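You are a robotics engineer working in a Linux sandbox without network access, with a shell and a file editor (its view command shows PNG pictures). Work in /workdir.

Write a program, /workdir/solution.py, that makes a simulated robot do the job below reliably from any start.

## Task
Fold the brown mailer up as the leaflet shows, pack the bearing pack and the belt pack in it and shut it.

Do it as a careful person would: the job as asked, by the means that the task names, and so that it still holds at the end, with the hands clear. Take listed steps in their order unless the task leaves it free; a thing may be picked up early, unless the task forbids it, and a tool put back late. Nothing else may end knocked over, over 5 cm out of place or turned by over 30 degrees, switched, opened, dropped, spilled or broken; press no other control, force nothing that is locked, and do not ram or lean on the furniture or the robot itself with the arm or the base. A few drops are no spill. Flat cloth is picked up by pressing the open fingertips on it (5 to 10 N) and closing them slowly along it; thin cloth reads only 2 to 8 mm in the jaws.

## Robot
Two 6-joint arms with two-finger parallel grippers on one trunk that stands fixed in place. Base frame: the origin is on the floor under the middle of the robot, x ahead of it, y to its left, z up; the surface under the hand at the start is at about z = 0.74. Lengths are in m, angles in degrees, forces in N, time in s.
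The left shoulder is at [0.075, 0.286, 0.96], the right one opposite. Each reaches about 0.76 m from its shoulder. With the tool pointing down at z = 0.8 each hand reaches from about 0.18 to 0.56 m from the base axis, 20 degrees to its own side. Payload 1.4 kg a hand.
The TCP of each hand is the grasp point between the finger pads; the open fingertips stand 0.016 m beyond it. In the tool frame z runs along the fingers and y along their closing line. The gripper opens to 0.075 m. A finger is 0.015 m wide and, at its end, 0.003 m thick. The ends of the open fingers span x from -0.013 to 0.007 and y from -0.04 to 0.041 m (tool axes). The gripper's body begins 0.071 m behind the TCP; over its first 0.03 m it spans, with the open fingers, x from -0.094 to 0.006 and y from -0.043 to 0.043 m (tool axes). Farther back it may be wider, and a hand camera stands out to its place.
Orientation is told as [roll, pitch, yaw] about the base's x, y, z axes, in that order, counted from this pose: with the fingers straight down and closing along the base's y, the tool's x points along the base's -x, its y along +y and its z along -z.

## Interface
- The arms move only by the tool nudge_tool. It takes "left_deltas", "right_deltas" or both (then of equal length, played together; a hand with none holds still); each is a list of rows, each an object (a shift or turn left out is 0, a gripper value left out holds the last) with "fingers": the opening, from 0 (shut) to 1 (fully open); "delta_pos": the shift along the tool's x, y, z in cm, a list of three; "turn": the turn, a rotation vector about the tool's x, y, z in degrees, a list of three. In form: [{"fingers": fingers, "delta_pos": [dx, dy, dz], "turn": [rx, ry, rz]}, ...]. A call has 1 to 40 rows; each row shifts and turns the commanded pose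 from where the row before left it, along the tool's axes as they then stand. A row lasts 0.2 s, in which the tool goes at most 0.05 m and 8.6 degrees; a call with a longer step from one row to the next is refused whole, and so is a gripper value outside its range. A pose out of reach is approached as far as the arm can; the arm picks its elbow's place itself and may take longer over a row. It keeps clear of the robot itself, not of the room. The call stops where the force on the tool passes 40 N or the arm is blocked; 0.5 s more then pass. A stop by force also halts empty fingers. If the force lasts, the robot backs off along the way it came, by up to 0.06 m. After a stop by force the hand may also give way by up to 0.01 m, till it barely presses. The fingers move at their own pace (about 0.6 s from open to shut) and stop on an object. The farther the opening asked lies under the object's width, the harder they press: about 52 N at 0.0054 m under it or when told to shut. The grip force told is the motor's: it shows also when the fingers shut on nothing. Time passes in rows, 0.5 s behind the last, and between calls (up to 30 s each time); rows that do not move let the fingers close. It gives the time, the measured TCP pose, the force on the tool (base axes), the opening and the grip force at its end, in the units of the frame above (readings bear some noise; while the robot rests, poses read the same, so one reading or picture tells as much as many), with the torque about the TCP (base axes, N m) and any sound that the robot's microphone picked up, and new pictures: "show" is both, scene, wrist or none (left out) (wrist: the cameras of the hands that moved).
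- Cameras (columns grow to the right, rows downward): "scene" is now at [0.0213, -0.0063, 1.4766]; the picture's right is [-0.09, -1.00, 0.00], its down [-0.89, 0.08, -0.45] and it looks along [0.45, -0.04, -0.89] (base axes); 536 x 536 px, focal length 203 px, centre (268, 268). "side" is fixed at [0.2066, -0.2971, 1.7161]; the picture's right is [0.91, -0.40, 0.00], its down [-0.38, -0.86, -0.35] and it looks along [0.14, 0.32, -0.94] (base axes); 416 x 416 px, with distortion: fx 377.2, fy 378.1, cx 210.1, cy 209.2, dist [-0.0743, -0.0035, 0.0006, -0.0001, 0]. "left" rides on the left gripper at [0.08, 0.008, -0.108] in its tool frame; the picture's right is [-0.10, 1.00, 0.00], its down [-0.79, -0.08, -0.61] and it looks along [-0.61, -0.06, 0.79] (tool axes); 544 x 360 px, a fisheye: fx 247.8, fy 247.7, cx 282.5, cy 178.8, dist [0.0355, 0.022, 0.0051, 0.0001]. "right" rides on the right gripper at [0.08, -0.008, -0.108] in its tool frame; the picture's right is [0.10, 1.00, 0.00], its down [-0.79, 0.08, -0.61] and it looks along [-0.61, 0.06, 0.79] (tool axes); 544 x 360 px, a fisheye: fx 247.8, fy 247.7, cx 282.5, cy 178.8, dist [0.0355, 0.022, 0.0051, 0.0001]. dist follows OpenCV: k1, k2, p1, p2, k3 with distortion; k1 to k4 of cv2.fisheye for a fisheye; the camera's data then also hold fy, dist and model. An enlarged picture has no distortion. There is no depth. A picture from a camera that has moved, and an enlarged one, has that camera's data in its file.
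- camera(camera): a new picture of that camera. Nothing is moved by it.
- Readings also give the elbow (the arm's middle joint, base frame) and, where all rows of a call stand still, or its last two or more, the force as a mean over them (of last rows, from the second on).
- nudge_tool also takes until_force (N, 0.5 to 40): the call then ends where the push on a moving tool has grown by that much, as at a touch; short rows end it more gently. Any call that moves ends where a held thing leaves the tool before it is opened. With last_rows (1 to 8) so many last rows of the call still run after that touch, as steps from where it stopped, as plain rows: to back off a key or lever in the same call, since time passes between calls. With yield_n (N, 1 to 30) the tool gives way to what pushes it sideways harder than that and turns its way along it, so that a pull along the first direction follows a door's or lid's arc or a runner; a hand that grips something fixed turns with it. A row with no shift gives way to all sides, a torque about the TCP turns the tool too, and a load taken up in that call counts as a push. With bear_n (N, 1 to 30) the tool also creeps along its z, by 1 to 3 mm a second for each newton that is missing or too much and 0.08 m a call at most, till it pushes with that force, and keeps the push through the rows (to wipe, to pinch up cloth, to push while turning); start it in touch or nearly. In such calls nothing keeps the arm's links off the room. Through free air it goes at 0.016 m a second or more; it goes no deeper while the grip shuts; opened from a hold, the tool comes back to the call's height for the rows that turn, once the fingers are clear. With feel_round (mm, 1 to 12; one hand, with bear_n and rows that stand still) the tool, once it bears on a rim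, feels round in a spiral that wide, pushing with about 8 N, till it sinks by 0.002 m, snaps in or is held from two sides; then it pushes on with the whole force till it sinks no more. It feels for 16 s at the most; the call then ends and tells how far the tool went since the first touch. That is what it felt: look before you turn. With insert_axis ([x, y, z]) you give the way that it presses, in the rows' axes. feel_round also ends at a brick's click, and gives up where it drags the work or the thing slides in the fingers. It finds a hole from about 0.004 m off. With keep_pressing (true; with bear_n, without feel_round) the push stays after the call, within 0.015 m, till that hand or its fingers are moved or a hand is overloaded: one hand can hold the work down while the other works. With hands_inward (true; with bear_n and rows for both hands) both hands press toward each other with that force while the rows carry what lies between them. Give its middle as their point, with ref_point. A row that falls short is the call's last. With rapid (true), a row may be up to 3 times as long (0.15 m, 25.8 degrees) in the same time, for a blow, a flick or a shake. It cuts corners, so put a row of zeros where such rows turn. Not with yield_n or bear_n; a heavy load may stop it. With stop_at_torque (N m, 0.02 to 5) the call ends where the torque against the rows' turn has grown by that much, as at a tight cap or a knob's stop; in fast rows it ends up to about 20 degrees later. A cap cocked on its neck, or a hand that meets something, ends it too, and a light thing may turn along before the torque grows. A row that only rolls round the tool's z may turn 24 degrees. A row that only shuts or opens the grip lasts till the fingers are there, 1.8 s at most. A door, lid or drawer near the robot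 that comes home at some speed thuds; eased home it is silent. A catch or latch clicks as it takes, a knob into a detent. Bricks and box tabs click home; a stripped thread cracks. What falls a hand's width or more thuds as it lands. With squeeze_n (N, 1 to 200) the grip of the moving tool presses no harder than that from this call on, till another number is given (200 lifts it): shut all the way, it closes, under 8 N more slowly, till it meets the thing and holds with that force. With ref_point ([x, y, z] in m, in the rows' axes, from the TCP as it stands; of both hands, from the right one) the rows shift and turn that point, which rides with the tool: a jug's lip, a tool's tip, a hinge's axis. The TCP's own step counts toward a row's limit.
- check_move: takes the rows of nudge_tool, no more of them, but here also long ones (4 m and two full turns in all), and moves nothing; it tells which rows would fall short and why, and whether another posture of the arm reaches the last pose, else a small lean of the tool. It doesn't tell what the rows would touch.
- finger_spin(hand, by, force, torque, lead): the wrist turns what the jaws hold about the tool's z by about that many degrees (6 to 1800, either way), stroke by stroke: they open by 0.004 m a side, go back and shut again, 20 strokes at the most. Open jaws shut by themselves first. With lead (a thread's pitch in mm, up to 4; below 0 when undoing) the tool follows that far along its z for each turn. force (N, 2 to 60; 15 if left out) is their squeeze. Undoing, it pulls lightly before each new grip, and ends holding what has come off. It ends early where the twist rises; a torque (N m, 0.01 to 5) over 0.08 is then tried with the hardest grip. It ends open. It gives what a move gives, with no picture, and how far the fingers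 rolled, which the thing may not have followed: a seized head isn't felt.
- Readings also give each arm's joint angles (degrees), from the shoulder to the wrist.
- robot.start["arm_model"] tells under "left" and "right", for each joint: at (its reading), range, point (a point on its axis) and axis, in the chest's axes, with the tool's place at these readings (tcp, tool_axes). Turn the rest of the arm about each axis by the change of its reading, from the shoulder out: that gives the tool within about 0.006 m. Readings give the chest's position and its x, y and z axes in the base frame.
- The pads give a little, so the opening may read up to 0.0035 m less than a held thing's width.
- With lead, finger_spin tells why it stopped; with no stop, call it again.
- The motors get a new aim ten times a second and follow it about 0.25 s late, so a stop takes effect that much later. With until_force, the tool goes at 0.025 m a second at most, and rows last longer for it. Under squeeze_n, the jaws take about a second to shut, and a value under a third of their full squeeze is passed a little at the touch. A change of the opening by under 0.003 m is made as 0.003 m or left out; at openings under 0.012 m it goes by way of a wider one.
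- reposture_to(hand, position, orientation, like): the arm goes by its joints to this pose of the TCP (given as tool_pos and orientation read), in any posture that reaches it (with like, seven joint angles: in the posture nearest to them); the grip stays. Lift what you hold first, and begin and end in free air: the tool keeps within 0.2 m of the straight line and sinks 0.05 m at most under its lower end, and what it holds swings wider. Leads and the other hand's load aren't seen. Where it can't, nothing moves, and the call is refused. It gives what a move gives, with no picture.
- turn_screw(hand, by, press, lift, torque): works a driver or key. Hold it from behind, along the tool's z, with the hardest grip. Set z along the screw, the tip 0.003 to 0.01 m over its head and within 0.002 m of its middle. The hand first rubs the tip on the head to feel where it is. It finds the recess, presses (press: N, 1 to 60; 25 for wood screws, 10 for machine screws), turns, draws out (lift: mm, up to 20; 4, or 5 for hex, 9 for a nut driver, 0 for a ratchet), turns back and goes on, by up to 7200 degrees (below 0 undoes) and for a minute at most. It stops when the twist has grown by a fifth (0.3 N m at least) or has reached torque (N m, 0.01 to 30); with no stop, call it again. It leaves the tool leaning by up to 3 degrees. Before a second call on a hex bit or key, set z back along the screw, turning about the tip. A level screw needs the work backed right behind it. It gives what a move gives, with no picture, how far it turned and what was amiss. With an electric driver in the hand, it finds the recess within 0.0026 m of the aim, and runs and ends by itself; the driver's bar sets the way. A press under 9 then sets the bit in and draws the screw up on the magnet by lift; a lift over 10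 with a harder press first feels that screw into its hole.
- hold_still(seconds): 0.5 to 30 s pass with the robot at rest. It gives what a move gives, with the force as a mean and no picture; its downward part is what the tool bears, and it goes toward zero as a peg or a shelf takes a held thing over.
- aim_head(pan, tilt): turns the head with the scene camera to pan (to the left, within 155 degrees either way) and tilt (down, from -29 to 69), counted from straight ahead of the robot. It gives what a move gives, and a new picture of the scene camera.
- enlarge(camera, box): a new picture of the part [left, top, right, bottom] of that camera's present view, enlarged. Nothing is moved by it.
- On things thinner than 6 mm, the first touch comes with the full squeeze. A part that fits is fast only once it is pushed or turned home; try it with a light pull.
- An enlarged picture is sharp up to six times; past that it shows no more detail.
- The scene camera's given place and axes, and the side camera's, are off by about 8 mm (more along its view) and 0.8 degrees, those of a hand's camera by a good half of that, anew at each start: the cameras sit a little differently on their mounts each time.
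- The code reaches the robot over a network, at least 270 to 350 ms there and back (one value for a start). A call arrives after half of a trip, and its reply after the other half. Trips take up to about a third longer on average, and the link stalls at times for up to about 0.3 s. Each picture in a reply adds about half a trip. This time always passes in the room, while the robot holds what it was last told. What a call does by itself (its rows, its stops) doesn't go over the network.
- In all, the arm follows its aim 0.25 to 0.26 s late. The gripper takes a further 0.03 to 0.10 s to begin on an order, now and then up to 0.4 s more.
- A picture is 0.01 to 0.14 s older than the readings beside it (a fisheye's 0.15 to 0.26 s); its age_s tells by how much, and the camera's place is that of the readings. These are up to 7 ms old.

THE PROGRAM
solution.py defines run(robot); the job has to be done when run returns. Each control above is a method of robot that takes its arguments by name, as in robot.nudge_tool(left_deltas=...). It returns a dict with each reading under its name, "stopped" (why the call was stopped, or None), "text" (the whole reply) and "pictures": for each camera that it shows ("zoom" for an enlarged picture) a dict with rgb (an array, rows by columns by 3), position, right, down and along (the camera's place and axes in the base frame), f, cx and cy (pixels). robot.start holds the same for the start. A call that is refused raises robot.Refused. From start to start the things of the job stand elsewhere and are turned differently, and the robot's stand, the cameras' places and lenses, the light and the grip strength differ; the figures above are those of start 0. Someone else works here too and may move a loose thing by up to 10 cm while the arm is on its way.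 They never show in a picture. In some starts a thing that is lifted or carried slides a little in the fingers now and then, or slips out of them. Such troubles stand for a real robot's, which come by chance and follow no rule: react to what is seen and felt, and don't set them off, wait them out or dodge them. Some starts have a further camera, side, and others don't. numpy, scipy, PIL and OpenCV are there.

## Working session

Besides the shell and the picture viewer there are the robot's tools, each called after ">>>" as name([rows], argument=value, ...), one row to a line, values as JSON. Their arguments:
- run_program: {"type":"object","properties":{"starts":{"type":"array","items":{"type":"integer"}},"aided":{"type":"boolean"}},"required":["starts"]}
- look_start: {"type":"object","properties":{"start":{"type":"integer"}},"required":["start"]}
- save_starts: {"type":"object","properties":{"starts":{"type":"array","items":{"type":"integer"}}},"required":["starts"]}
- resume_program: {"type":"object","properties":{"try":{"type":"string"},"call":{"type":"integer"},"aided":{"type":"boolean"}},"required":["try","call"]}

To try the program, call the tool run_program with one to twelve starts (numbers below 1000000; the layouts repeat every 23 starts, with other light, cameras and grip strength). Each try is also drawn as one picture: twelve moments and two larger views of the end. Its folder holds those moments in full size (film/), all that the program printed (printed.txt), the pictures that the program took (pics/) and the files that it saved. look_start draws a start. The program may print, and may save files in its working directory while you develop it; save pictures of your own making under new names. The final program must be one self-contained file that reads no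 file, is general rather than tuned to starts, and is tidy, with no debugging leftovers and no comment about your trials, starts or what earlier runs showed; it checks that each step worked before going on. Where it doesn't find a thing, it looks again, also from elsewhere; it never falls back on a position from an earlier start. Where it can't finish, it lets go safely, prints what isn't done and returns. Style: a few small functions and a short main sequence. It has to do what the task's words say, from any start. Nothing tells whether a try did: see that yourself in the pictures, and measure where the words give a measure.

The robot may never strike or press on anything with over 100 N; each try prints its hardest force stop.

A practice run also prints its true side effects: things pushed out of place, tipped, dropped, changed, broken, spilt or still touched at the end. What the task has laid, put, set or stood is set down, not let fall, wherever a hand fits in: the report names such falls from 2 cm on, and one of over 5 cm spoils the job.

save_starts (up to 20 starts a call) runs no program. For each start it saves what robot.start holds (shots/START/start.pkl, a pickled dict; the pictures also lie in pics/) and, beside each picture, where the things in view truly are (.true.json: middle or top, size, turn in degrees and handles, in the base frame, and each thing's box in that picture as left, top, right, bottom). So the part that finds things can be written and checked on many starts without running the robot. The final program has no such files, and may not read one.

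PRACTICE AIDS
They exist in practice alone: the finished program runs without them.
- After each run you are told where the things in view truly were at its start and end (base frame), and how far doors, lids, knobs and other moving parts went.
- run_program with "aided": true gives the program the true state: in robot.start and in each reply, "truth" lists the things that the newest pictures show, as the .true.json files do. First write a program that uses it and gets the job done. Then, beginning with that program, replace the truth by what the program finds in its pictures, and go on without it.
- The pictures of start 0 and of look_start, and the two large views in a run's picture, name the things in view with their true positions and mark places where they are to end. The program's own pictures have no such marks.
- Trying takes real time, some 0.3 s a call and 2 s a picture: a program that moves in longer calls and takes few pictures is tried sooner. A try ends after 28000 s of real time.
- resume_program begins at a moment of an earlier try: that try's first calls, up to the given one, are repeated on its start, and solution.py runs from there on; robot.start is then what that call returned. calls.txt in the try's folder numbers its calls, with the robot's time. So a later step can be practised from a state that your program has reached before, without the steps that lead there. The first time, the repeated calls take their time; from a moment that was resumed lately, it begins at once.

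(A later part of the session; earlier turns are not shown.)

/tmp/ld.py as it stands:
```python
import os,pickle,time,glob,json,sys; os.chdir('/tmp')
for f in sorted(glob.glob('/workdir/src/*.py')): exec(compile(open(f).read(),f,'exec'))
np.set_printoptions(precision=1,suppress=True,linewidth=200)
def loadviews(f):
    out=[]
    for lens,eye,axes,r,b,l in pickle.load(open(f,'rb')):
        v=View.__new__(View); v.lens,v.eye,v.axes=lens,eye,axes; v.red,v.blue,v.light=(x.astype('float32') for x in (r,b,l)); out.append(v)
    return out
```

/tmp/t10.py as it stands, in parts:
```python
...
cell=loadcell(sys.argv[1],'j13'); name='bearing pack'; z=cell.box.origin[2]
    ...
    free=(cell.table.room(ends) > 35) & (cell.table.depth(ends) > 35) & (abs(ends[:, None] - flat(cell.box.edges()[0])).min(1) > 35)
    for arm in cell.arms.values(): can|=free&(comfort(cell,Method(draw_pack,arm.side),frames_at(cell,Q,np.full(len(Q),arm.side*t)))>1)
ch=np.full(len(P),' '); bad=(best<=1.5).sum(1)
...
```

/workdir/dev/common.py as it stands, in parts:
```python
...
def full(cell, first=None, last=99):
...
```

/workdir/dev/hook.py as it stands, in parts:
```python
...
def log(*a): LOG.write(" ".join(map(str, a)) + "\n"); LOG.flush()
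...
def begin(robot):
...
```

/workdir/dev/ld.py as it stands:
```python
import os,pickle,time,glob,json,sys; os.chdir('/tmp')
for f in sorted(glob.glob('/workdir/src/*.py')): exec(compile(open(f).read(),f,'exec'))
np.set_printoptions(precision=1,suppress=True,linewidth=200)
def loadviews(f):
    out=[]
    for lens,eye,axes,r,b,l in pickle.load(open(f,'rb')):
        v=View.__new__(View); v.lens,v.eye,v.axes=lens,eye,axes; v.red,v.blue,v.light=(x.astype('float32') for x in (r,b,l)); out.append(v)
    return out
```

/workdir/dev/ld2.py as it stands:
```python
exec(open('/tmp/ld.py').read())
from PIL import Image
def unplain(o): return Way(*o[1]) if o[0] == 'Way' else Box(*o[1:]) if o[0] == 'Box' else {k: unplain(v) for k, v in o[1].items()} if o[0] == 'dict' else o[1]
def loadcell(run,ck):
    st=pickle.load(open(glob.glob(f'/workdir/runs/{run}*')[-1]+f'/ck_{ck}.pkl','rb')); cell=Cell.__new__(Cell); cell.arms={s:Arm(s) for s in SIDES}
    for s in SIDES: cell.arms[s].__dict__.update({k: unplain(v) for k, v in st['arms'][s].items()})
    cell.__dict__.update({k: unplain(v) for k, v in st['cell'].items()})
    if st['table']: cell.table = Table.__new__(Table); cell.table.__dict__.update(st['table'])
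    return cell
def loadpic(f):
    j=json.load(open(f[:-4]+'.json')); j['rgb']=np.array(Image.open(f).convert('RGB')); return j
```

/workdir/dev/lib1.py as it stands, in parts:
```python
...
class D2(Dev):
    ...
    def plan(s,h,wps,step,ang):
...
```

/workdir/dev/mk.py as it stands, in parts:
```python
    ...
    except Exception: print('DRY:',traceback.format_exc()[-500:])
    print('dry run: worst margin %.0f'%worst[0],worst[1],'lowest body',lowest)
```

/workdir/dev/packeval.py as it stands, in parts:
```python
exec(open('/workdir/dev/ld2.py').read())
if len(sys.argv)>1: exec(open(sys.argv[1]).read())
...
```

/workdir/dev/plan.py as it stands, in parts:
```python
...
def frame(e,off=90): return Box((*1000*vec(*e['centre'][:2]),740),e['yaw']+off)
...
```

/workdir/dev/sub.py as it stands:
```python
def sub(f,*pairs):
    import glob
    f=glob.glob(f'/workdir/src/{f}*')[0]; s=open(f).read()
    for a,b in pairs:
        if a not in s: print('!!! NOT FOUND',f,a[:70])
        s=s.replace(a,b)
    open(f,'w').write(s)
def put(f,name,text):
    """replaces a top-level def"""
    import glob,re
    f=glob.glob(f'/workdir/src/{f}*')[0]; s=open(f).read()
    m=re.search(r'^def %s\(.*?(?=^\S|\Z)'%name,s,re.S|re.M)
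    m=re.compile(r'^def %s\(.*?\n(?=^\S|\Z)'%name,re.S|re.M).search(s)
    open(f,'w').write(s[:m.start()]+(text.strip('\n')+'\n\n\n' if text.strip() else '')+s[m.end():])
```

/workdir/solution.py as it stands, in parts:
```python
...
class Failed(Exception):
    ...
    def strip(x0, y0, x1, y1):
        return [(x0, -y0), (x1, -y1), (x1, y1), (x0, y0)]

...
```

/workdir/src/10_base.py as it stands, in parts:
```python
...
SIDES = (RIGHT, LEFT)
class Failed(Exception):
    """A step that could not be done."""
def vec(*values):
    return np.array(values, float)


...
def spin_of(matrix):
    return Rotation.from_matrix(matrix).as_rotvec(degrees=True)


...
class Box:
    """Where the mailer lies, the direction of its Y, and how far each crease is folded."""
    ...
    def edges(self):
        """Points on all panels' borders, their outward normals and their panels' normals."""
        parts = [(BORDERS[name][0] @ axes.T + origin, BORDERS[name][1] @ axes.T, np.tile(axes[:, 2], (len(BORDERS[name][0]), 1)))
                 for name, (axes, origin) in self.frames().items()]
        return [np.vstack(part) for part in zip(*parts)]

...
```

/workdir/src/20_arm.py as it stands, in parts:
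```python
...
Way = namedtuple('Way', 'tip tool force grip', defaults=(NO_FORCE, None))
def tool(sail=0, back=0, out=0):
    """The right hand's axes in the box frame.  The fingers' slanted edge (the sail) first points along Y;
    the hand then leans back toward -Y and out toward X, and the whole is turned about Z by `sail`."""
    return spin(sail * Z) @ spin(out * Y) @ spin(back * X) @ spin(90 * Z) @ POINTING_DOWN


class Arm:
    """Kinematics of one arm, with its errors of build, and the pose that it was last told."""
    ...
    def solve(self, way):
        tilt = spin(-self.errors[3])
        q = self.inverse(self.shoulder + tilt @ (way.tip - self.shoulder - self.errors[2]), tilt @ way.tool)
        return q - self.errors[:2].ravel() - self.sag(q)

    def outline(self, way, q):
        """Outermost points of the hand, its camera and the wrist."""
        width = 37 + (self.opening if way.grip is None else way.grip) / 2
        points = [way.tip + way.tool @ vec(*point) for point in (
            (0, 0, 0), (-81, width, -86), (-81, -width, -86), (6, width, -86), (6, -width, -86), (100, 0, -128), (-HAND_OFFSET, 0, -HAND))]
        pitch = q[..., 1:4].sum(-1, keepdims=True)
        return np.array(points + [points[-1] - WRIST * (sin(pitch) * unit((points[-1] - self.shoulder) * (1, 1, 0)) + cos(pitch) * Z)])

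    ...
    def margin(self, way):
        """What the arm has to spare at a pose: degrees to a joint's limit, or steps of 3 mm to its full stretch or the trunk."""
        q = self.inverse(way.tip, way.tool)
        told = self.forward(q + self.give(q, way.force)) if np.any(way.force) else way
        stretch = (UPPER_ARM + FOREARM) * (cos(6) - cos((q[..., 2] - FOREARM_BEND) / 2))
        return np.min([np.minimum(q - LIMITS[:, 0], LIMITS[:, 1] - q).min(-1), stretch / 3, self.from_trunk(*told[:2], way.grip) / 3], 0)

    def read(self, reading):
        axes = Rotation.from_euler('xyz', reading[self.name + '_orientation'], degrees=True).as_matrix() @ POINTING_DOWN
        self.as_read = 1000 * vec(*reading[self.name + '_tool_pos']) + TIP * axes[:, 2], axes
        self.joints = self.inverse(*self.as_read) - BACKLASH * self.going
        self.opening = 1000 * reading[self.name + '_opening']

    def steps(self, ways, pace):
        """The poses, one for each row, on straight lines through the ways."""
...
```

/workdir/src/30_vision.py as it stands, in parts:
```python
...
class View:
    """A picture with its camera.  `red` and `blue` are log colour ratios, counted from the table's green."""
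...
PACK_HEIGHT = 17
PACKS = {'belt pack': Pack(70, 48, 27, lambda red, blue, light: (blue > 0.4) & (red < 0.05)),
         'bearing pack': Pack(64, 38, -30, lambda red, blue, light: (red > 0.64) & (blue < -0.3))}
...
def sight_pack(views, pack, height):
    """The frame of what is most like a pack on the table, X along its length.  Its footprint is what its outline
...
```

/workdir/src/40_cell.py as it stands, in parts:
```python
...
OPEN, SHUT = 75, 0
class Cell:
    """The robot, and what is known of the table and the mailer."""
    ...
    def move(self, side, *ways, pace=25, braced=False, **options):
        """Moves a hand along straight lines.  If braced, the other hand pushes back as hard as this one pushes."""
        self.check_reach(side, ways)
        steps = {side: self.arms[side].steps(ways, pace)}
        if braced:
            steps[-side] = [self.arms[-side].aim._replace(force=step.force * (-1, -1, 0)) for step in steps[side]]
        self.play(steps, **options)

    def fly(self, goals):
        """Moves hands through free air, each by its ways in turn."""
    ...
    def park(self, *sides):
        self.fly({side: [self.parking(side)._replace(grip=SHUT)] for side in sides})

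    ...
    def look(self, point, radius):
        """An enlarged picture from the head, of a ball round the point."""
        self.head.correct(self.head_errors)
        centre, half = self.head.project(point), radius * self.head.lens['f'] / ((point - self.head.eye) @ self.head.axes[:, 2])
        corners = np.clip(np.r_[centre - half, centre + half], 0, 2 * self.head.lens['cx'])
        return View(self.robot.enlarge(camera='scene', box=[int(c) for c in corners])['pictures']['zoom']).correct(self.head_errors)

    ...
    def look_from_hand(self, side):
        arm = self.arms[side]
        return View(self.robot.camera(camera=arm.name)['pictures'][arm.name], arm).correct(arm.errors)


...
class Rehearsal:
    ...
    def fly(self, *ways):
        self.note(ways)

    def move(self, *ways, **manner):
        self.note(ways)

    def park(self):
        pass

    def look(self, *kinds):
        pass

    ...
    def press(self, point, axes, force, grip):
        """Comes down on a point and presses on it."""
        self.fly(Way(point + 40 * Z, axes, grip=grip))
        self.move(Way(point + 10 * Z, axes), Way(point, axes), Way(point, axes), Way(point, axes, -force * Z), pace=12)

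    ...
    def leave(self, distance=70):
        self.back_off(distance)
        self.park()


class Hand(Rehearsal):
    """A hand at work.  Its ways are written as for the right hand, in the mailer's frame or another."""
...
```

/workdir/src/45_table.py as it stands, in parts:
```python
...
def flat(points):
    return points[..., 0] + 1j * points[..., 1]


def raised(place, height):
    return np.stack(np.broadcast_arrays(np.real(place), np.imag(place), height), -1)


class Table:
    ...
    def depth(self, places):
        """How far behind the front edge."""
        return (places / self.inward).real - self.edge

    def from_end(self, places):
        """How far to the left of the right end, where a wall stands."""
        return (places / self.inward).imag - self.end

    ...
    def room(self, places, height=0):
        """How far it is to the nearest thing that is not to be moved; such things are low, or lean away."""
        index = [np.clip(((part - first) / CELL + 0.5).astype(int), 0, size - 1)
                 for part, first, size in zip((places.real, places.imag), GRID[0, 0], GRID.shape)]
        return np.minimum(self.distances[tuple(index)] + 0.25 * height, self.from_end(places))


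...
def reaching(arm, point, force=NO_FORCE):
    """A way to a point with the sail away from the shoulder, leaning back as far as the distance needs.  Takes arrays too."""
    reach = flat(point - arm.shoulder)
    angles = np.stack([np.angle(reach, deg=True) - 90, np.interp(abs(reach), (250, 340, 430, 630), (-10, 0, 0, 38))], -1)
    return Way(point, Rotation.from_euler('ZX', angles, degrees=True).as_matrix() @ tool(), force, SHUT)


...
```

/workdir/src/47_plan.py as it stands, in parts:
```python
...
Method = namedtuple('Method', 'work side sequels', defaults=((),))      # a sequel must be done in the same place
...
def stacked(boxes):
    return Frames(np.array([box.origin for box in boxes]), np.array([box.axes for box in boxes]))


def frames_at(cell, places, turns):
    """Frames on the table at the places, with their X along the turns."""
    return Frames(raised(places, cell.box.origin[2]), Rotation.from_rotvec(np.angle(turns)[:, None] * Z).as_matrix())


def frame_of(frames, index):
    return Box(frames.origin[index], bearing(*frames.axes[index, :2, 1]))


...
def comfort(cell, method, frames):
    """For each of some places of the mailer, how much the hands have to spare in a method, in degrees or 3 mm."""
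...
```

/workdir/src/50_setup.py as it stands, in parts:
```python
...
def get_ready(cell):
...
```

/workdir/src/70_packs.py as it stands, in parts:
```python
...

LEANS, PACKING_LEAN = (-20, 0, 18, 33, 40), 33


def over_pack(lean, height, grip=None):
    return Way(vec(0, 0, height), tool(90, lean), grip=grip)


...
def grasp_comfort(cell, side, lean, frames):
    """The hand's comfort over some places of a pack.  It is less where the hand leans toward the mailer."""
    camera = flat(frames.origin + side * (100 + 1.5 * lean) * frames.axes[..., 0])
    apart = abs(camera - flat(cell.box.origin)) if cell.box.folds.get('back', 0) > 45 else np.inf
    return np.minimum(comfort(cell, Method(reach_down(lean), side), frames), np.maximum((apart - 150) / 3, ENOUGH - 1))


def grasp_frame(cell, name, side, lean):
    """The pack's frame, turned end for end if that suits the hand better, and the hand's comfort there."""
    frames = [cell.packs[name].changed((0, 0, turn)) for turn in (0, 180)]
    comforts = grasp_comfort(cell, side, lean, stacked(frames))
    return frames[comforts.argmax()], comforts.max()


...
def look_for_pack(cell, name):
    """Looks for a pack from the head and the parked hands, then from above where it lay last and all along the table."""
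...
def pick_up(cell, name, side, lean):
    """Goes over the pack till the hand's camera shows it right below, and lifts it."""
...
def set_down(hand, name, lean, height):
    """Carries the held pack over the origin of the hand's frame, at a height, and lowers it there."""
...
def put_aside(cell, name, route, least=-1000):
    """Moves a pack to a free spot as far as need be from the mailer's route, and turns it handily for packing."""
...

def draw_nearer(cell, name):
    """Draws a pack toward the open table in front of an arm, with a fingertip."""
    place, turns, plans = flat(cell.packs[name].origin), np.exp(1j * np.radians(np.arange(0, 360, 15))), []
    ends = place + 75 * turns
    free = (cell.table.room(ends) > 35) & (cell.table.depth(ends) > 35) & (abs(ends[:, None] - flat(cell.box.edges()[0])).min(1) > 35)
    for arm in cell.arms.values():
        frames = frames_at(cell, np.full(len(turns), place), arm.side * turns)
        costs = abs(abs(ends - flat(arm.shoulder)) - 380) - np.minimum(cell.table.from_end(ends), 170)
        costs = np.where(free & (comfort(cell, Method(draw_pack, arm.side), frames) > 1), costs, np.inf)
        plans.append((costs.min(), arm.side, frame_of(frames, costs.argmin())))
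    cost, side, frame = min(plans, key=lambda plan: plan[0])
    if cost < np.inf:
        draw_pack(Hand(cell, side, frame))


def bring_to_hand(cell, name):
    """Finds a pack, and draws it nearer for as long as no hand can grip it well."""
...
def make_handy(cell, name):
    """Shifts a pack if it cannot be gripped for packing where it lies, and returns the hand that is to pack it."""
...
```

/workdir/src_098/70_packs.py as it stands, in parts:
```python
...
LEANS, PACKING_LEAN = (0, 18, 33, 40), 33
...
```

```bash
cd /workdir && python3 - <<'EOF'
exec(open('/workdir/dev/sub.py').read())
put('70','draw_pack','''def drawing(axes):
    """The work of drawing a pack along X, with the hand held so."""
    def work(hand, helper=None):
        hand.press(PACK_HEIGHT * Z, axes, 4, SHUT)
        hand.move(*[Way(vec(x, 0, PACK_HEIGHT), axes, vec(1.5, 0, -4)) for x in (10, 80)], pace=12)
        hand.leave(50)

    return work
''')
put('70','draw_nearer','''def draw_nearer(cell, name):
    """Draws a pack toward the open table in front of an arm, with a fingertip."""
    table, place, turns, plans = cell.table, flat(cell.packs[name].origin), np.exp(1j * np.radians(np.arange(0, 360, 15))), []
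    ends = place + 75 * turns
    free = (table.room(ends) > 35) & (table.depth(ends) > 35) & (abs(ends[:, None] - flat(cell.box.edges()[0])).min(1) > 35)
    for arm in cell.arms.values():
        frames = frames_at(cell, np.full(len(turns), place), arm.side * turns)
        costs = abs(abs(ends - flat(arm.shoulder)) - 380) - np.minimum(table.from_end(ends), 170) - np.minimum(table.depth(ends), 110)
        for sail, lean in DRAWING_POSTURES:
            work = drawing(tool(sail, lean))
            handy = np.where(free & (comfort(cell, Method(work, arm.side), frames) > 1), costs + 25 * (sail != 90), np.inf)
            plans.append((handy.min(), work, Hand(cell, arm.side, frame_of(frames, handy.argmin()))))
    cost, work, hand = min(plans, key=lambda plan: plan[0])
    if cost < np.inf:
        work(hand)
''')
sub('70',("LEANS, PACKING_LEAN = (-20, 0, 18, 33, 40), 33\n","LEANS, PACKING_LEAN = (-20, 0, 18, 33, 40), 33\nDRAWING_POSTURES = [(90, 33)] + [(sail, lean) for sail in (0, 180, 225, 315) for lean in (-20, 5, 33)]\n"))
EOF
sed -i 's/    for arm in cell.arms.values(): can|=free&(comfort(cell,Method(draw_pack,arm.side)/    for arm in cell.arms.values():\n      for sl in DRAWING_POSTURES: can|=free\&(comfort(cell,Method(drawing(tool(*sl)),arm.side)/' /tmp/t10.py; time python3 /tmp/t10.py 096_start74 | sed -n '2,21p'; python3 /tmp/t10.py 097_start82 | sed -n '2,25p'
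```

```text
    |   |   |   |   |   |   |   |   |   |   |   |   |   | 
635                                ddddddd9               
610             dddd             dddddddddd               
585             dddddddddddddddddddd.dddddd               
560   988      ddddddd.....dddd........dddd               
535            d........................ddd               
510            d.........................dd               
485            ..........................dd               
460    dd     .....            ..........dd               
435     dd.. .....             ..........dd               
410      ..........           ...........dd               
385       ..........   ....   ...........dd               
360       ..........          ...........dd               
335       ..........          ...........dd               
310 3    ...........         ...........ddd               
285     dd..............................ddd               
260      .d............................dddd               
235     ...............................dddd               
210 .dddddddddddddddddddddddddddddddddddddd               
185                                                       
    |   |   |   |   |   |   |   |   |   |   |   |   |   | 
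635                ddd66566dddddddddddddddd               
610                 dddddddddddddddddddddddd              
585                  ddddddddddddddd.dddddddd             
560                   .....dddd     ......dddd            
535                    .....        .........dd           
510                                ............d          
485                            .   .............d         
460                         ....   ..............d      99
435                                 ..............d   ddd7
410                                .................ddddd7
385                              ....................ddddd
360                           .......................dd   
335                            ......................dd   
310                             .....................ddd  
285                              ....................dd   
260                               ..................dd    
235                                ................dd     
210                                 dddddddd......dd      
185                                      dddd..dddd       
160                                       9ddddddd        
135                                          dddd         
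110                                           d           
 85                                                       
real	0m8.602s
user	0m8.679s
sys	0m0.109s
```

```bash
cd /workdir && cat dev/common.py | cut -c1-200; cat dev/g.sh
```

```text
def J(cell, s):
    a = cell.arms[s]; p, ax = a.command
    log('     q-aim', a.joints - a.solve(a.aim), 'told-q', a.inverse(p + TIP * ax[:, 2], ax) - a.joints, 'lag', a.going * a.lag(a.joints))
_best_place = best_place
def best_place(cell, jobs):
    goal, count = _best_place(cell, jobs); log('  goal', goal.origin, f'{wrap(goal.heading):.0f}', count); return goal, count
_drag = drag
def drag(cell, side, path):
    global VERBOSE
    v, VERBOSE = VERBOSE, False; log('  drag', side, np.round(path[0]), np.round(path[-1])); _drag(cell, side, path); VERBOSE = v
_bring = bring_within_reach
def bring_within_reach(cell, jobs):
    m = _bring(cell, jobs); log('--', jobs[0].name, m.work.__name__, m.side, f'{best_method(cell, jobs[0].methods)[1]:.0f}')
    if jobs[0] in JOBS: save(cell, f'pre{len(JOBS) - len(jobs)}_{cell.robot.n}')
    return m
def do(cell, first, last=None):
    for i in range(first, (last or first) + 1):
        ok = JOBS[i].do(cell, JOBS[i:]); save(cell, f'j{i}')
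        if not ok and hasattr(cell.robot.r, 'nudge_tool'): raise Failed('not done: ' + JOBS[i].name)
PEEK = set()
_hmove = Hand.move
def hmove(self, *ways, **kw):
    import sys
    name = sys._getframe(1).f_code.co_name; n = SPLIT.get(name, 99)
    for i in range(0, len(ways), n):
        _hmove(self, *ways[i:i + n], **kw)
        if name in PEEK or name in SPLIT: shot(self.cell, *PEEK_AT)
SPLIT = {}
Hand.move = hmove
PEEK_AT = ((0, 20, 40), 230)
_isp = is_packed
def is_packed(cell, name):
    r = _isp(cell, name); log(f'  {name} packed {r}'); return r
print = lambda *a, **k: log('PRINT', *a)
def full(cell, first=None, last=99):
    import traceback
    try:
        if first is None:
            get_ready(cell); log('  ready', cell.box.origin, f'{cell.box.heading:.0f} edge {cell.table.edge:.0f} inward {np.degrees(np.angle(cell.table.inward)):.0f} end {cell.table.end:.0f}', {k: (v.
        for i in range(first or 0, min(last + 1, len(JOBS))):
            persist(cell, JOBS[i:]); save(cell, f'j{i}')
        log('ALL DONE', cell.robot.n, f'{cell.robot.t:.0f}s')
    except Exception:
        log('STOPPED', traceback.format_exc()[-900:]); save(cell, 'stop')
    if cell.box: shot(cell, *PEEK_AT)
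_pick = pick_up
def pick_up(cell, name, side, lean): log('  pick', name, side, lean, cell.packs[name].origin[:2]); _pick(cell, name, side, lean)
_carry = carry_toward
def carry_toward(cell, goal): log('  carry'); _carry(cell, goal)
_wall = draw_nearer
def draw_nearer(cell, name): log("  wall draw nearer"); _wall(cell, name)
_slu = stand_lid_up
def stand_lid_up(hand):
    if isinstance(hand, Hand): log('  stand lid up', f"{hand.fold('back'):.0f} {hand.fold('lid'):.0f}")
    _slu(hand)
#!/bin/bash
# g.sh RUN START [from-checkpoint-regex]
awk -v pat="${3:-.}" '$0 ~ pat {on=1} on' runs/$1_start$2/log.txt | grep -E "TRUE|^--|PRINT|STOPPED|Error|Failed|!!|pick|share|seen|wall|stand|carry|goal|ready|DONE|drag" | grep -vE "TRUE *(back=-?[0-9]+)? *$" | sed -E 's/  +/ /g; s/\[.*stopped.*row/row/' | cut -c1-${W:-170}
```

```bash
cd /workdir && cat > dev/e18.py <<'EOF'
def lay(cell, name, x, y, angs):
    look_for_pack(cell, name); plans = []
    for side in SIDES:
        for lean in LEANS:
            for a in angs:
                for flip in (0, 180):
                    spot = Box((x, y, cell.box.origin[2]), a + 90 + flip)
                    plans.append((min(grasp_comfort(cell, side, lean, stacked([spot]))[0], grasp_frame(cell, name, side, lean)[1], 8) - abs(lean + 20) / 100, side, lean, spot))
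    c, side, lean, spot = max(plans, key=lambda p: p[0]); log('  pick lay', c, side, lean, spot.heading)
    pick_up(cell, name, side, lean); hand = Hand(cell, side, spot); hand.fly(over_pack(lean, 38)); set_down(hand, name, lean, 38)
    look_for_pack(cell, name); log('  seen', cell.packs[name].origin, cell.packs[name].heading)
_drawing = drawing
def drawing(axes):
    w = _drawing(axes)
    def work(hand, helper=None):
        if isinstance(hand, Hand): log('  drag posture', hand.side, spin_of(axes @ tool().T).round(), hand.frame.heading)
        w(hand, helper)
    return work
def run(robot):
    import traceback
    global LEANS
    cell = begin(robot); name = 'bearing pack'
    try:
        get_ready(cell)
        lay(cell, name, 234, 282, [122])
        log('  seen handy', make_handy(cell, name), cell.packs[name].origin, cell.packs[name].heading)
        lay(cell, name, 212, 270, [70, 90, 110])
        draw_nearer(cell, name); look_for_pack(cell, name); log('  seen', cell.packs[name].origin, cell.packs[name].heading)
        put_aside(cell, name, flat(cell.box.origin[None])); look_for_pack(cell, name); log('  seen', cell.packs[name].origin, cell.packs[name].heading)
        real = find_packs; n = [0]
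        def blind(c, v, names):
            n[0] += 1; r = sight_pack(v, PACKS[names[0]], c.box.origin[2]); log('  seen view', n[0], r and r.origin); return False
        globals()['find_packs'] = blind
        with suppress(Failed): look_for_pack(cell, 'belt pack')
    except Exception: log('STOPPED', traceback.format_exc()[-900:])
EOF
python3 dev/mk.py dev/e18.py
```

```text
(no output)
```

>>> run_program(starts=[120], aided=true)

```text
start 120: the program ran to its end; ended at 114 s after 63 calls; force stops 0; side effects: pk bearings is still touched; picture: runs/099_start120/film.png
truly, at the start (base frame, m): brown mailer middle [0.385, -0.031, 0.741], turned -153.0 degrees; bearing pack middle [0.26, 0.203, 0.748], turned 159.0 degrees; brown mailer inside top [0.386, -0.034, 0.743], turned -153.0 degrees; belt pack middle [0.399, -0.426, 0.748], turned 91.0 degrees; brown mailer right front ear middle [0.252, -0.008, 0.741], turned to -0.0 degrees (shut 90.0, open 0.0); brown mailer front wall middle [0.348, 0.042, 0.741], turned to 0.0 degrees (shut 90.0, open 0.0); brown mailer right outer wall middle [0.28, -0.084, 0.741], turned to -0.0 degrees (shut 90.0, open 0.0); brown mailer right wall top middle [0.251, -0.099, 0.741], turned to 0.0 degrees (shut 90.0, open 0.0); brown mailer left front ear middle [0.445, 0.09, 0.741], turned to -0.0 degrees (shut 90.0, open 0.0); brown mailer right inner wall middle [0.223, -0.113, 0.741], turned to 0.0 degrees (shut 90.0, open 0.0); brown mailer right back ear middle [0.325, -0.151, 0.741], turned to 0.0 degrees (shut 90.0, open 0.0); brown mailer right lid wing middle [0.371, -0.219, 0.741], turned to 0.0 degrees (shut 90.0, open 0.0); brown mailer left outer wall middle [0.489, 0.023, 0.741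], turned to -0.0 degrees (shut 90.0, open 0.0); brown mailer back wall middle [0.422, -0.103, 0.741], turned to -0.0 degrees (shut 90.0, open 0.0); brown mailer lid middle [0.458, -0.175, 0.741], turned to -0.0 degrees (shut 90.0, open 0.0); brown mailer left wall top middle [0.518, 0.037, 0.741], turned to 0.0 degrees (shut 90.0, open 0.0)
truly, at the end (base frame, m): brown mailer middle [0.385, -0.031, 0.741], turned -153.0 degrees; bearing pack middle [0.289, 0.303, 0.783], turned 111.0 degrees; brown mailer inside top [0.386, -0.034, 0.743], turned -153.0 degrees; belt pack middle [0.399, -0.426, 0.748], turned 91.0 degrees; silicone sock middle [0.273, 0.448, 0.75], turned -90.0 degrees; scrap tray middle [0.513, 0.318, 0.751], turned -90.0 degrees; brown mailer right lid wing middle [0.371, -0.219, 0.741], turned to 0.0 degrees (shut 90.0, open 0.0); brown mailer right back ear middle [0.325, -0.151, 0.741], turned to 0.0 degrees (shut 90.0, open 0.0); brown mailer left front ear middle [0.445, 0.09, 0.741], turned to -0.0 degrees (shut 90.0, open 0.0); brown mailer front wall middle [0.348, 0.042, 0.741], turned to 0.0 degrees (shut 90.0, open 0.0); brown mailer right inner wall middle [0.223, -0.113, 0.741], turned to 0.0 degrees (shut 90.0, open 0.0); brown mailer right wall top middle [0.251, -0.099, 0.741], turned to 0.0 degrees (shut 90.0, open 0.0); brown mailer right outer wall middle [0.28, -0.084, 0.741], turned to -0.0 degrees (shut 90.0, open 0.0); brown mailer right front ear middle [0.252, -0.008, 0.741], turned to -0.0 degrees (shut 90.0, open 0.0); brown mailer lid middle [0.458, -0.175, 0.741], turned to -0.0 degrees (shut 90.0, open 0.0); brown mailer tuck flap middle [0.492, -0.242, 0.741], turned to -0.0 degrees (shut 90.0, open 0.0)
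truly, parts that move: brown mailer right front ear turns from 90 (shut) to 0 (open) degrees: -0 at the start, -0 to -0 on the way, -0 at the end; brown mailer front wall turns from 90 (shut) to 0 (open) degrees: 0 at the start, 0 to 0 on the way, 0 at the end; brown mailer right outer wall turns from 90 (shut) to 0 (open) degrees: -0 at the start, -0 to -0 on the way, -0 at the end; brown mailer right wall top turns from 90 (shut) to 0 (open) degrees: 0 at the start, 0 to 0 on the way, 0 at the end; brown mailer left front ear turns from 90 (shut) to 0 (open) degrees: -0 at the start, -0 to -0 on the way, -0 at the end; brown mailer right inner wall turns from 90 (shut) to 0 (open) degrees: 0 at the start, 0 to 0 on the way, 0 at the end; brown mailer right back ear turns from 90 (shut) to 0 (open) degrees: 0 at the start, 0 to 0 on the way, 0 at the end; brown mailer right lid wing turns from 90 (shut) to 0 (open) degrees: 0 at the start, 0 to 0 on the way, 0 at the end
```

```bash
cd /workdir; W=150 dev/g.sh 099 120 | grep -v TRUE; grep -c . runs/099_start120/calls.txt
```

```text
 pick lay 8.0 -1 -20 392
 pick bearing pack -1 -20 [246.1 198.5]
 seen [233.5 280.2 743.5] 30.963756561279297
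 pick bearing pack -1 -20 [233.5 280.2]
 seen handy -1 [275. 300. 743.5] 20.000000000000004
 pick lay -0.8251439146999265 -1 -20 160
 pick bearing pack -1 -20 [273.7 298.6]
STOPPED Traceback (most recent call last):
 pick_up(cell, name, side, lean); hand = Hand(cell, side, spot); hand.fly(over_pack(lean, 38)); set_down(hand, name, lean, 38)
 raise Failed(f'the {self.arms[side].name} hand cannot reach its work')
<run_path>.Failed: the left hand cannot reach its work
63
```

```bash
cd /workdir && cat > /tmp/t11.py <<'EOF'
exec(open('/workdir/dev/ld2.py').read())
def play(self,steps,**kw):
    for s,st in steps.items():
        a=self.arms[s]; worst=min(a.margin(w) for w in st)
        pts=np.vstack([a.outline(w,a.solve(w)) for w in st])
        print('   ',a.name,len(st),'to',st[-1].tip.round(),'margin %.0f'%worst,'wall %.0f'%self.table.from_end(flat(pts)).min(),'low %.0f'%(pts[1:,2].min()),'to box %.0f'%np.linalg.norm(pts[:,None]-self.box.edges()[0],axis=2).min())
        a.aim=st[-1]; a.joints=a.solve(a.aim)
        g=[w.grip for w in st if w.grip is not None]
        if g: a.opening=g[-1]
Cell.play=play; Cell.look=Cell.look_from_hand=lambda *a:None; Arm.learn_lag=lambda *a:None
find_packs=lambda *a:False
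name='bearing pack'
for r,pl in (('096_start74',(300,-430)),('097_start82',(283,-740))):
    cell=loadcell(r,'j13'); z=cell.box.origin[2]; print(r,cell.box.origin)
    cell.packs={name:Box((*pl,z),0)}
    try: look_for_pack(cell,name)
    except Failed as e: print(e)
cell=loadcell('096_start74','j13')
for pl in ((210,280),(210,0),(210,-300),(215,-440),(400,-450)):
    cell.packs={name:Box((*pl,z),0)}; print(pl); draw_nearer(cell,name)
EOF
python3 /tmp/t11.py
```

```text
096_start74 [389.3  -7.5 745.7]
    right 2 to [ 225. -323.  956.] margin 7 wall 73 low 956 to box 219
    right 2 to [ 225. -300.  930.] margin 13 wall 128 low 930 to box 234
    right 5 to [ 235. -190.  956.] margin 7 wall 128 low 943 to box 174
    right 5 to [ 225. -300.  930.] margin 9 wall 146 low 930 to box 171
    left 7 to [249.  80. 956.] margin 7 wall 447 low 946 to box 108
    left 7 to [225. 300. 930.] margin 8 wall 513 low 930 to box 123
    left 4 to [229. 233. 956.] margin 7 wall 612 low 944 to box 181
    left 4 to [225. 300. 930.] margin 10 wall 672 low 930 to box 198
    left 3 to [229. 363. 956.] margin 7 wall 729 low 948 to box 226
    left 3 to [225. 300. 930.] margin 11 wall 746 low 930 to box 237
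the bearing pack was not found
097_start82 [ 459.2 -143.2  743.3]
    right 2 to [ 142. -443.  953.] margin 8 wall 62 low 953 to box 361
    right 2 to [ 137. -446.  930.] margin 13 wall 96 low 930 to box 381
    right 7 to [ 224. -338.  953.] margin 8 wall 86 low 937 to box 230
    right 7 to [ 137. -446.  930.] margin 9 wall 96 low 930 to box 274
    right 10 to [ 351. -241.  953.] margin 8 wall 86 low 942 to box 119
    right 10 to [ 137. -446.  930.] margin 9 wall 96 low 930 to box 138
the bearing pack was not found
(210, 280)
    left 7 to [210. 280. 803.] margin 5 wall 728 low 803 to box 216
    left 6 to [210. 280. 763.] margin 5 wall 728 low 763 to box 212
    left 8 to [290. 280. 763.] margin 15 wall 728 low 763 to box 184
    left 5 to [302. 292. 810.] margin 32 wall 728 low 763 to box 184
    left 7 to [225. 300. 930.] margin 19 wall 741 low 852 to box 193
(210, 0)
    right 8 to [210.   0. 803.] margin 5 wall 170 low 803 to box 58
    right 6 to [210.   0. 763.] margin 4 wall 382 low 763 to box 29
    right 8 to [290.   0. 763.] margin 11 wall 382 low 763 to box 11
    right 5 to [302. -12. 810.] margin 32 wall 370 low 763 to box 11
    right 9 to [ 225. -300.  930.] margin 19 wall 146 low 849 to box 36
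(210, -300)
    right 7 to [ 210. -300.  803.] margin 5 wall 82 low 803 to box 217
    right 6 to [ 210. -300.  763.] margin 5 wall 82 low 763 to box 216
    right 8 to [ 290. -300.  763.] margin 15 wall 82 low 763 to box 195
    right 5 to [ 302. -312.  810.] margin 32 wall 70 low 763 to box 195
    right 7 to [ 225. -300.  930.] margin 19 wall 80 low 853 to box 201
(215, -440)
    right 7 to [ 215. -440.  803.] margin 7 wall 8 low 803 to box 221
    right 7 to [ 215. -440.  763.] margin 7 wall 8 low 763 to box 254
    right 8 to [ 295. -440.  763.] margin 15 wall 8 low 763 to box 234
    right 5 to [ 307. -428.  810.] margin 33 wall 8 low 763 to box 215
    right 7 to [ 225. -300.  930.] margin 19 wall 41 low 851 to box 197
(400, -450)
    right 15 to [ 400. -450.  803.] margin 20 wall 3 low 803 to box 150
    right 6 to [ 400. -450.  763.] margin 27 wall 3 low 763 to box 170
    right 7 to [ 421. -373.  763.] margin 12 wall 13 low 763 to box 101
    right 5 to [ 428. -346.  805.] margin 8 wall 80 low 763 to box 70
    right 15 to [ 225. -300.  930.] margin 15 wall 111 low 828 to box 60
```

```bash
cd /workdir && python3 - <<'EOF'
exec(open('/workdir/dev/sub.py').read())
put('70','look_for_pack','''def vantage(cell, arm, place):
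    """A high pose of the hand, as near to a place as is safe, from which its camera sees that place.  None if there is none."""
    reach = place - flat(arm.shoulder)
    for radius in np.arange(max(abs(reach) - 70, 165), 160, -25):
        way = reaching(arm, raised(flat(arm.shoulder) + radius * reach / abs(reach), cell.box.origin[2] + 210))._replace(grip=OPEN)
        points = arm.outline(way, arm.solve(way))
        if arm.margin(way) > 4 and cell.table.from_end(flat(points)).min() > 25 and abs(flat(way.tip - cell.box.origin)) > 170:
            return way


def look_for_pack(cell, name):
    """Looks for a pack from the head and the parked hands, then from above where it lay last and all along the table."""
    table, level = cell.table, cell.box.origin[2]
    last = [flat(cell.packs[name].origin)] if name in cell.packs else []

    def views():
        yield from (cell.look(raised(place, level), 200) for place in last)
        yield from map(cell.look_from_hand, SIDES)
        yield from (cell.look(vec(420, y, level), 300) for y in (0, -350, 350))
        for place in (*last, *(table.edge + 140 + 1j * (table.end + np.arange(120, 900, 180))) * table.inward):
            arm = min(cell.arms.values(), key=lambda arm: abs(place - flat(arm.shoulder)))
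            way = vantage(cell, arm, place)
            if way:
                cell.fly({arm.side: [way]})
                yield cell.look_from_hand(arm.side)
                cell.park(arm.side)

    if not any(find_packs(cell, [view], [name]) for view in views()):
        raise Failed(f'the {name} was not found')
    cell.park(*SIDES)
''')
EOF
python3 /tmp/t11.py | head -28; cat dev/packeval.py | head -20
```

```text
096_start74 [389.3  -7.5 745.7]
    right 3 to [ 247. -346.  956.] margin 7 wall 42 low 949 to box 217
    right 3 to [ 225. -300.  930.] margin 11 wall 103 low 930 to box 234
    right 4 to [ 251. -212.  956.] margin 7 wall 127 low 946 to box 159
    right 4 to [ 225. -300.  930.] margin 10 wall 146 low 930 to box 174
    right 7 to [236. -94. 956.] margin 6 wall 131 low 945 to box 116
    right 7 to [ 225. -300.  930.] margin 8 wall 146 low 930 to box 131
    left 4 to [251. 207. 956.] margin 7 wall 582 low 946 to box 159
    left 4 to [225. 300. 930.] margin 10 wall 651 low 930 to box 175
    left 3 to [246. 342. 956.] margin 7 wall 721 low 948 to box 219
    left 3 to [225. 300. 930.] margin 11 wall 746 low 930 to box 237
the bearing pack was not found
097_start82 [ 459.2 -143.2  743.3]
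    right 3 to [ 172. -521.  953.] margin 6 wall 27 low 952 to box 370
    right 3 to [ 137. -446.  930.] margin 10 wall 74 low 930 to box 381
    right 2 to [ 129. -453.  953.] margin 8 wall 42 low 953 to box 369
    right 2 to [ 137. -446.  930.] margin 13 wall 86 low 930 to box 381
    right 6 to [ 220. -364.  953.] margin 8 wall 85 low 938 to box 249
    right 6 to [ 137. -446.  930.] margin 9 wall 96 low 930 to box 295
    right 9 to [ 343. -270.  953.] margin 7 wall 87 low 942 to box 124
    right 9 to [ 137. -446.  930.] margin 8 wall 96 low 930 to box 158
    right 11 to [ 284. -223.  953.] margin 6 wall 87 low 938 to box 166
    right 11 to [ 137. -446.  930.] margin 7 wall 96 low 930 to box 170
    right 12 to [ 288. -190.  953.] margin 6 wall 87 low 938 to box 143
    right 12 to [ 137. -446.  930.] margin 7 wall 96 low 930 to box 157
the bearing pack was not found
(210, 280)
    left 7 to [210. 280. 803.] margin 5 wall 728 low 803 to box 216
exec(open('/workdir/dev/ld2.py').read())
if len(sys.argv)>1: exec(open(sys.argv[1]).read())
rows=[]
for f,name,c,yaw,eye,axes,h,dist in pickle.load(open('/tmp/packset.pkl','rb')):
    v=View(loadpic(f)); v.eye,v.axes=eye,axes
    u=v.project(c)
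    if not (190<u[0]<380 and 30<u[1]<170): continue
    fr=sight_pack([v],PACKS[name],h)
    e=np.nan if fr is None else np.linalg.norm((fr.origin-c)[:2]); a=np.nan if fr is None else (fr.heading-90-yaw+90)%180-90
    rows.append((e,a))
    if not e<7 or abs(a)>6: print(f[14:],name,u.round(),round(dist),round(e,1),round(a,1))
r=np.array(rows); print(len(r),'miss',np.isnan(r[:,0]).sum(),np.nanmean(r[:,0]),np.nanmean(abs(r[:,1])))
```

```bash
cd /workdir && (python3 dev/packeval.py | tail -4) & cd /workdir; cat > /tmp/t12.py <<'EOF'
exec(open('/workdir/dev/ld2.py').read())
from collections import Counter
for r in ('098_start128','098_start120'):
    c=Counter()
    fs=sorted(glob.glob(f'/workdir/runs/{r}/pics/*.png')); fs=[f for f in fs if 'zoom' not in f and 'side' not in f][::2]+[f for f in fs if 'zoom' in f][::8]
    for f in fs:
        v=View(loadpic(f))
        for n in PACKS:
            fr=sight_pack([v],PACKS[n],741)
            if fr: c[n[:4],int(round(fr.origin[0]/40)*40),int(round(fr.origin[1]/40)*40)]+=1
    print(r,len(fs),dict(c))
EOF
time python3 /tmp/t12.py; wait
```

```text
098_start128 35 {('belt', 160, -520): 1, ('bear', 560, -80): 4, ('belt', 120, -560): 4, ('belt', 160, -560): 1, ('bear', 280, -760): 5}
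098_start120 23 {('belt', 440, -480): 1, ('bear', 280, 200): 2, ('belt', 400, -440): 5, ('bear', 240, 200): 1, ('belt', 400, -400): 4, ('bear', 280, 240): 1, ('bear', 240, 320): 1, ('bear', 280, 360): 1, ('bear', 240, 280): 1}
094_start89/pics/369_right.png belt pack [313.  83.] 189 12.1 -0.5
094_start89/pics/388_left.png bearing pack [282.  82.] 191 11.8 -0.3
094_start91/pics/065_right.png bearing pack [279.  76.] 180 13.9 0.0
108 miss 0 8.072500434275806 1.004362839239615
real	0m12.258s
user	0m11.183s
sys	0m0.942s
```

```bash
cd /workdir && python3 - <<'EOF'
import glob
fs=sorted(glob.glob('src/*.py'))
for f in fs:
    s=open(f).read().strip('\n')+'\n'
    open(f,'w').write(s+('\n\n' if f!=fs[-1] else ''))
EOF
cat src/*.py > solution.py; python3 -c "import solution"; cp -r src src_100; diff -r src_098 src | grep -c '^[<>]'
```

```text
73
```

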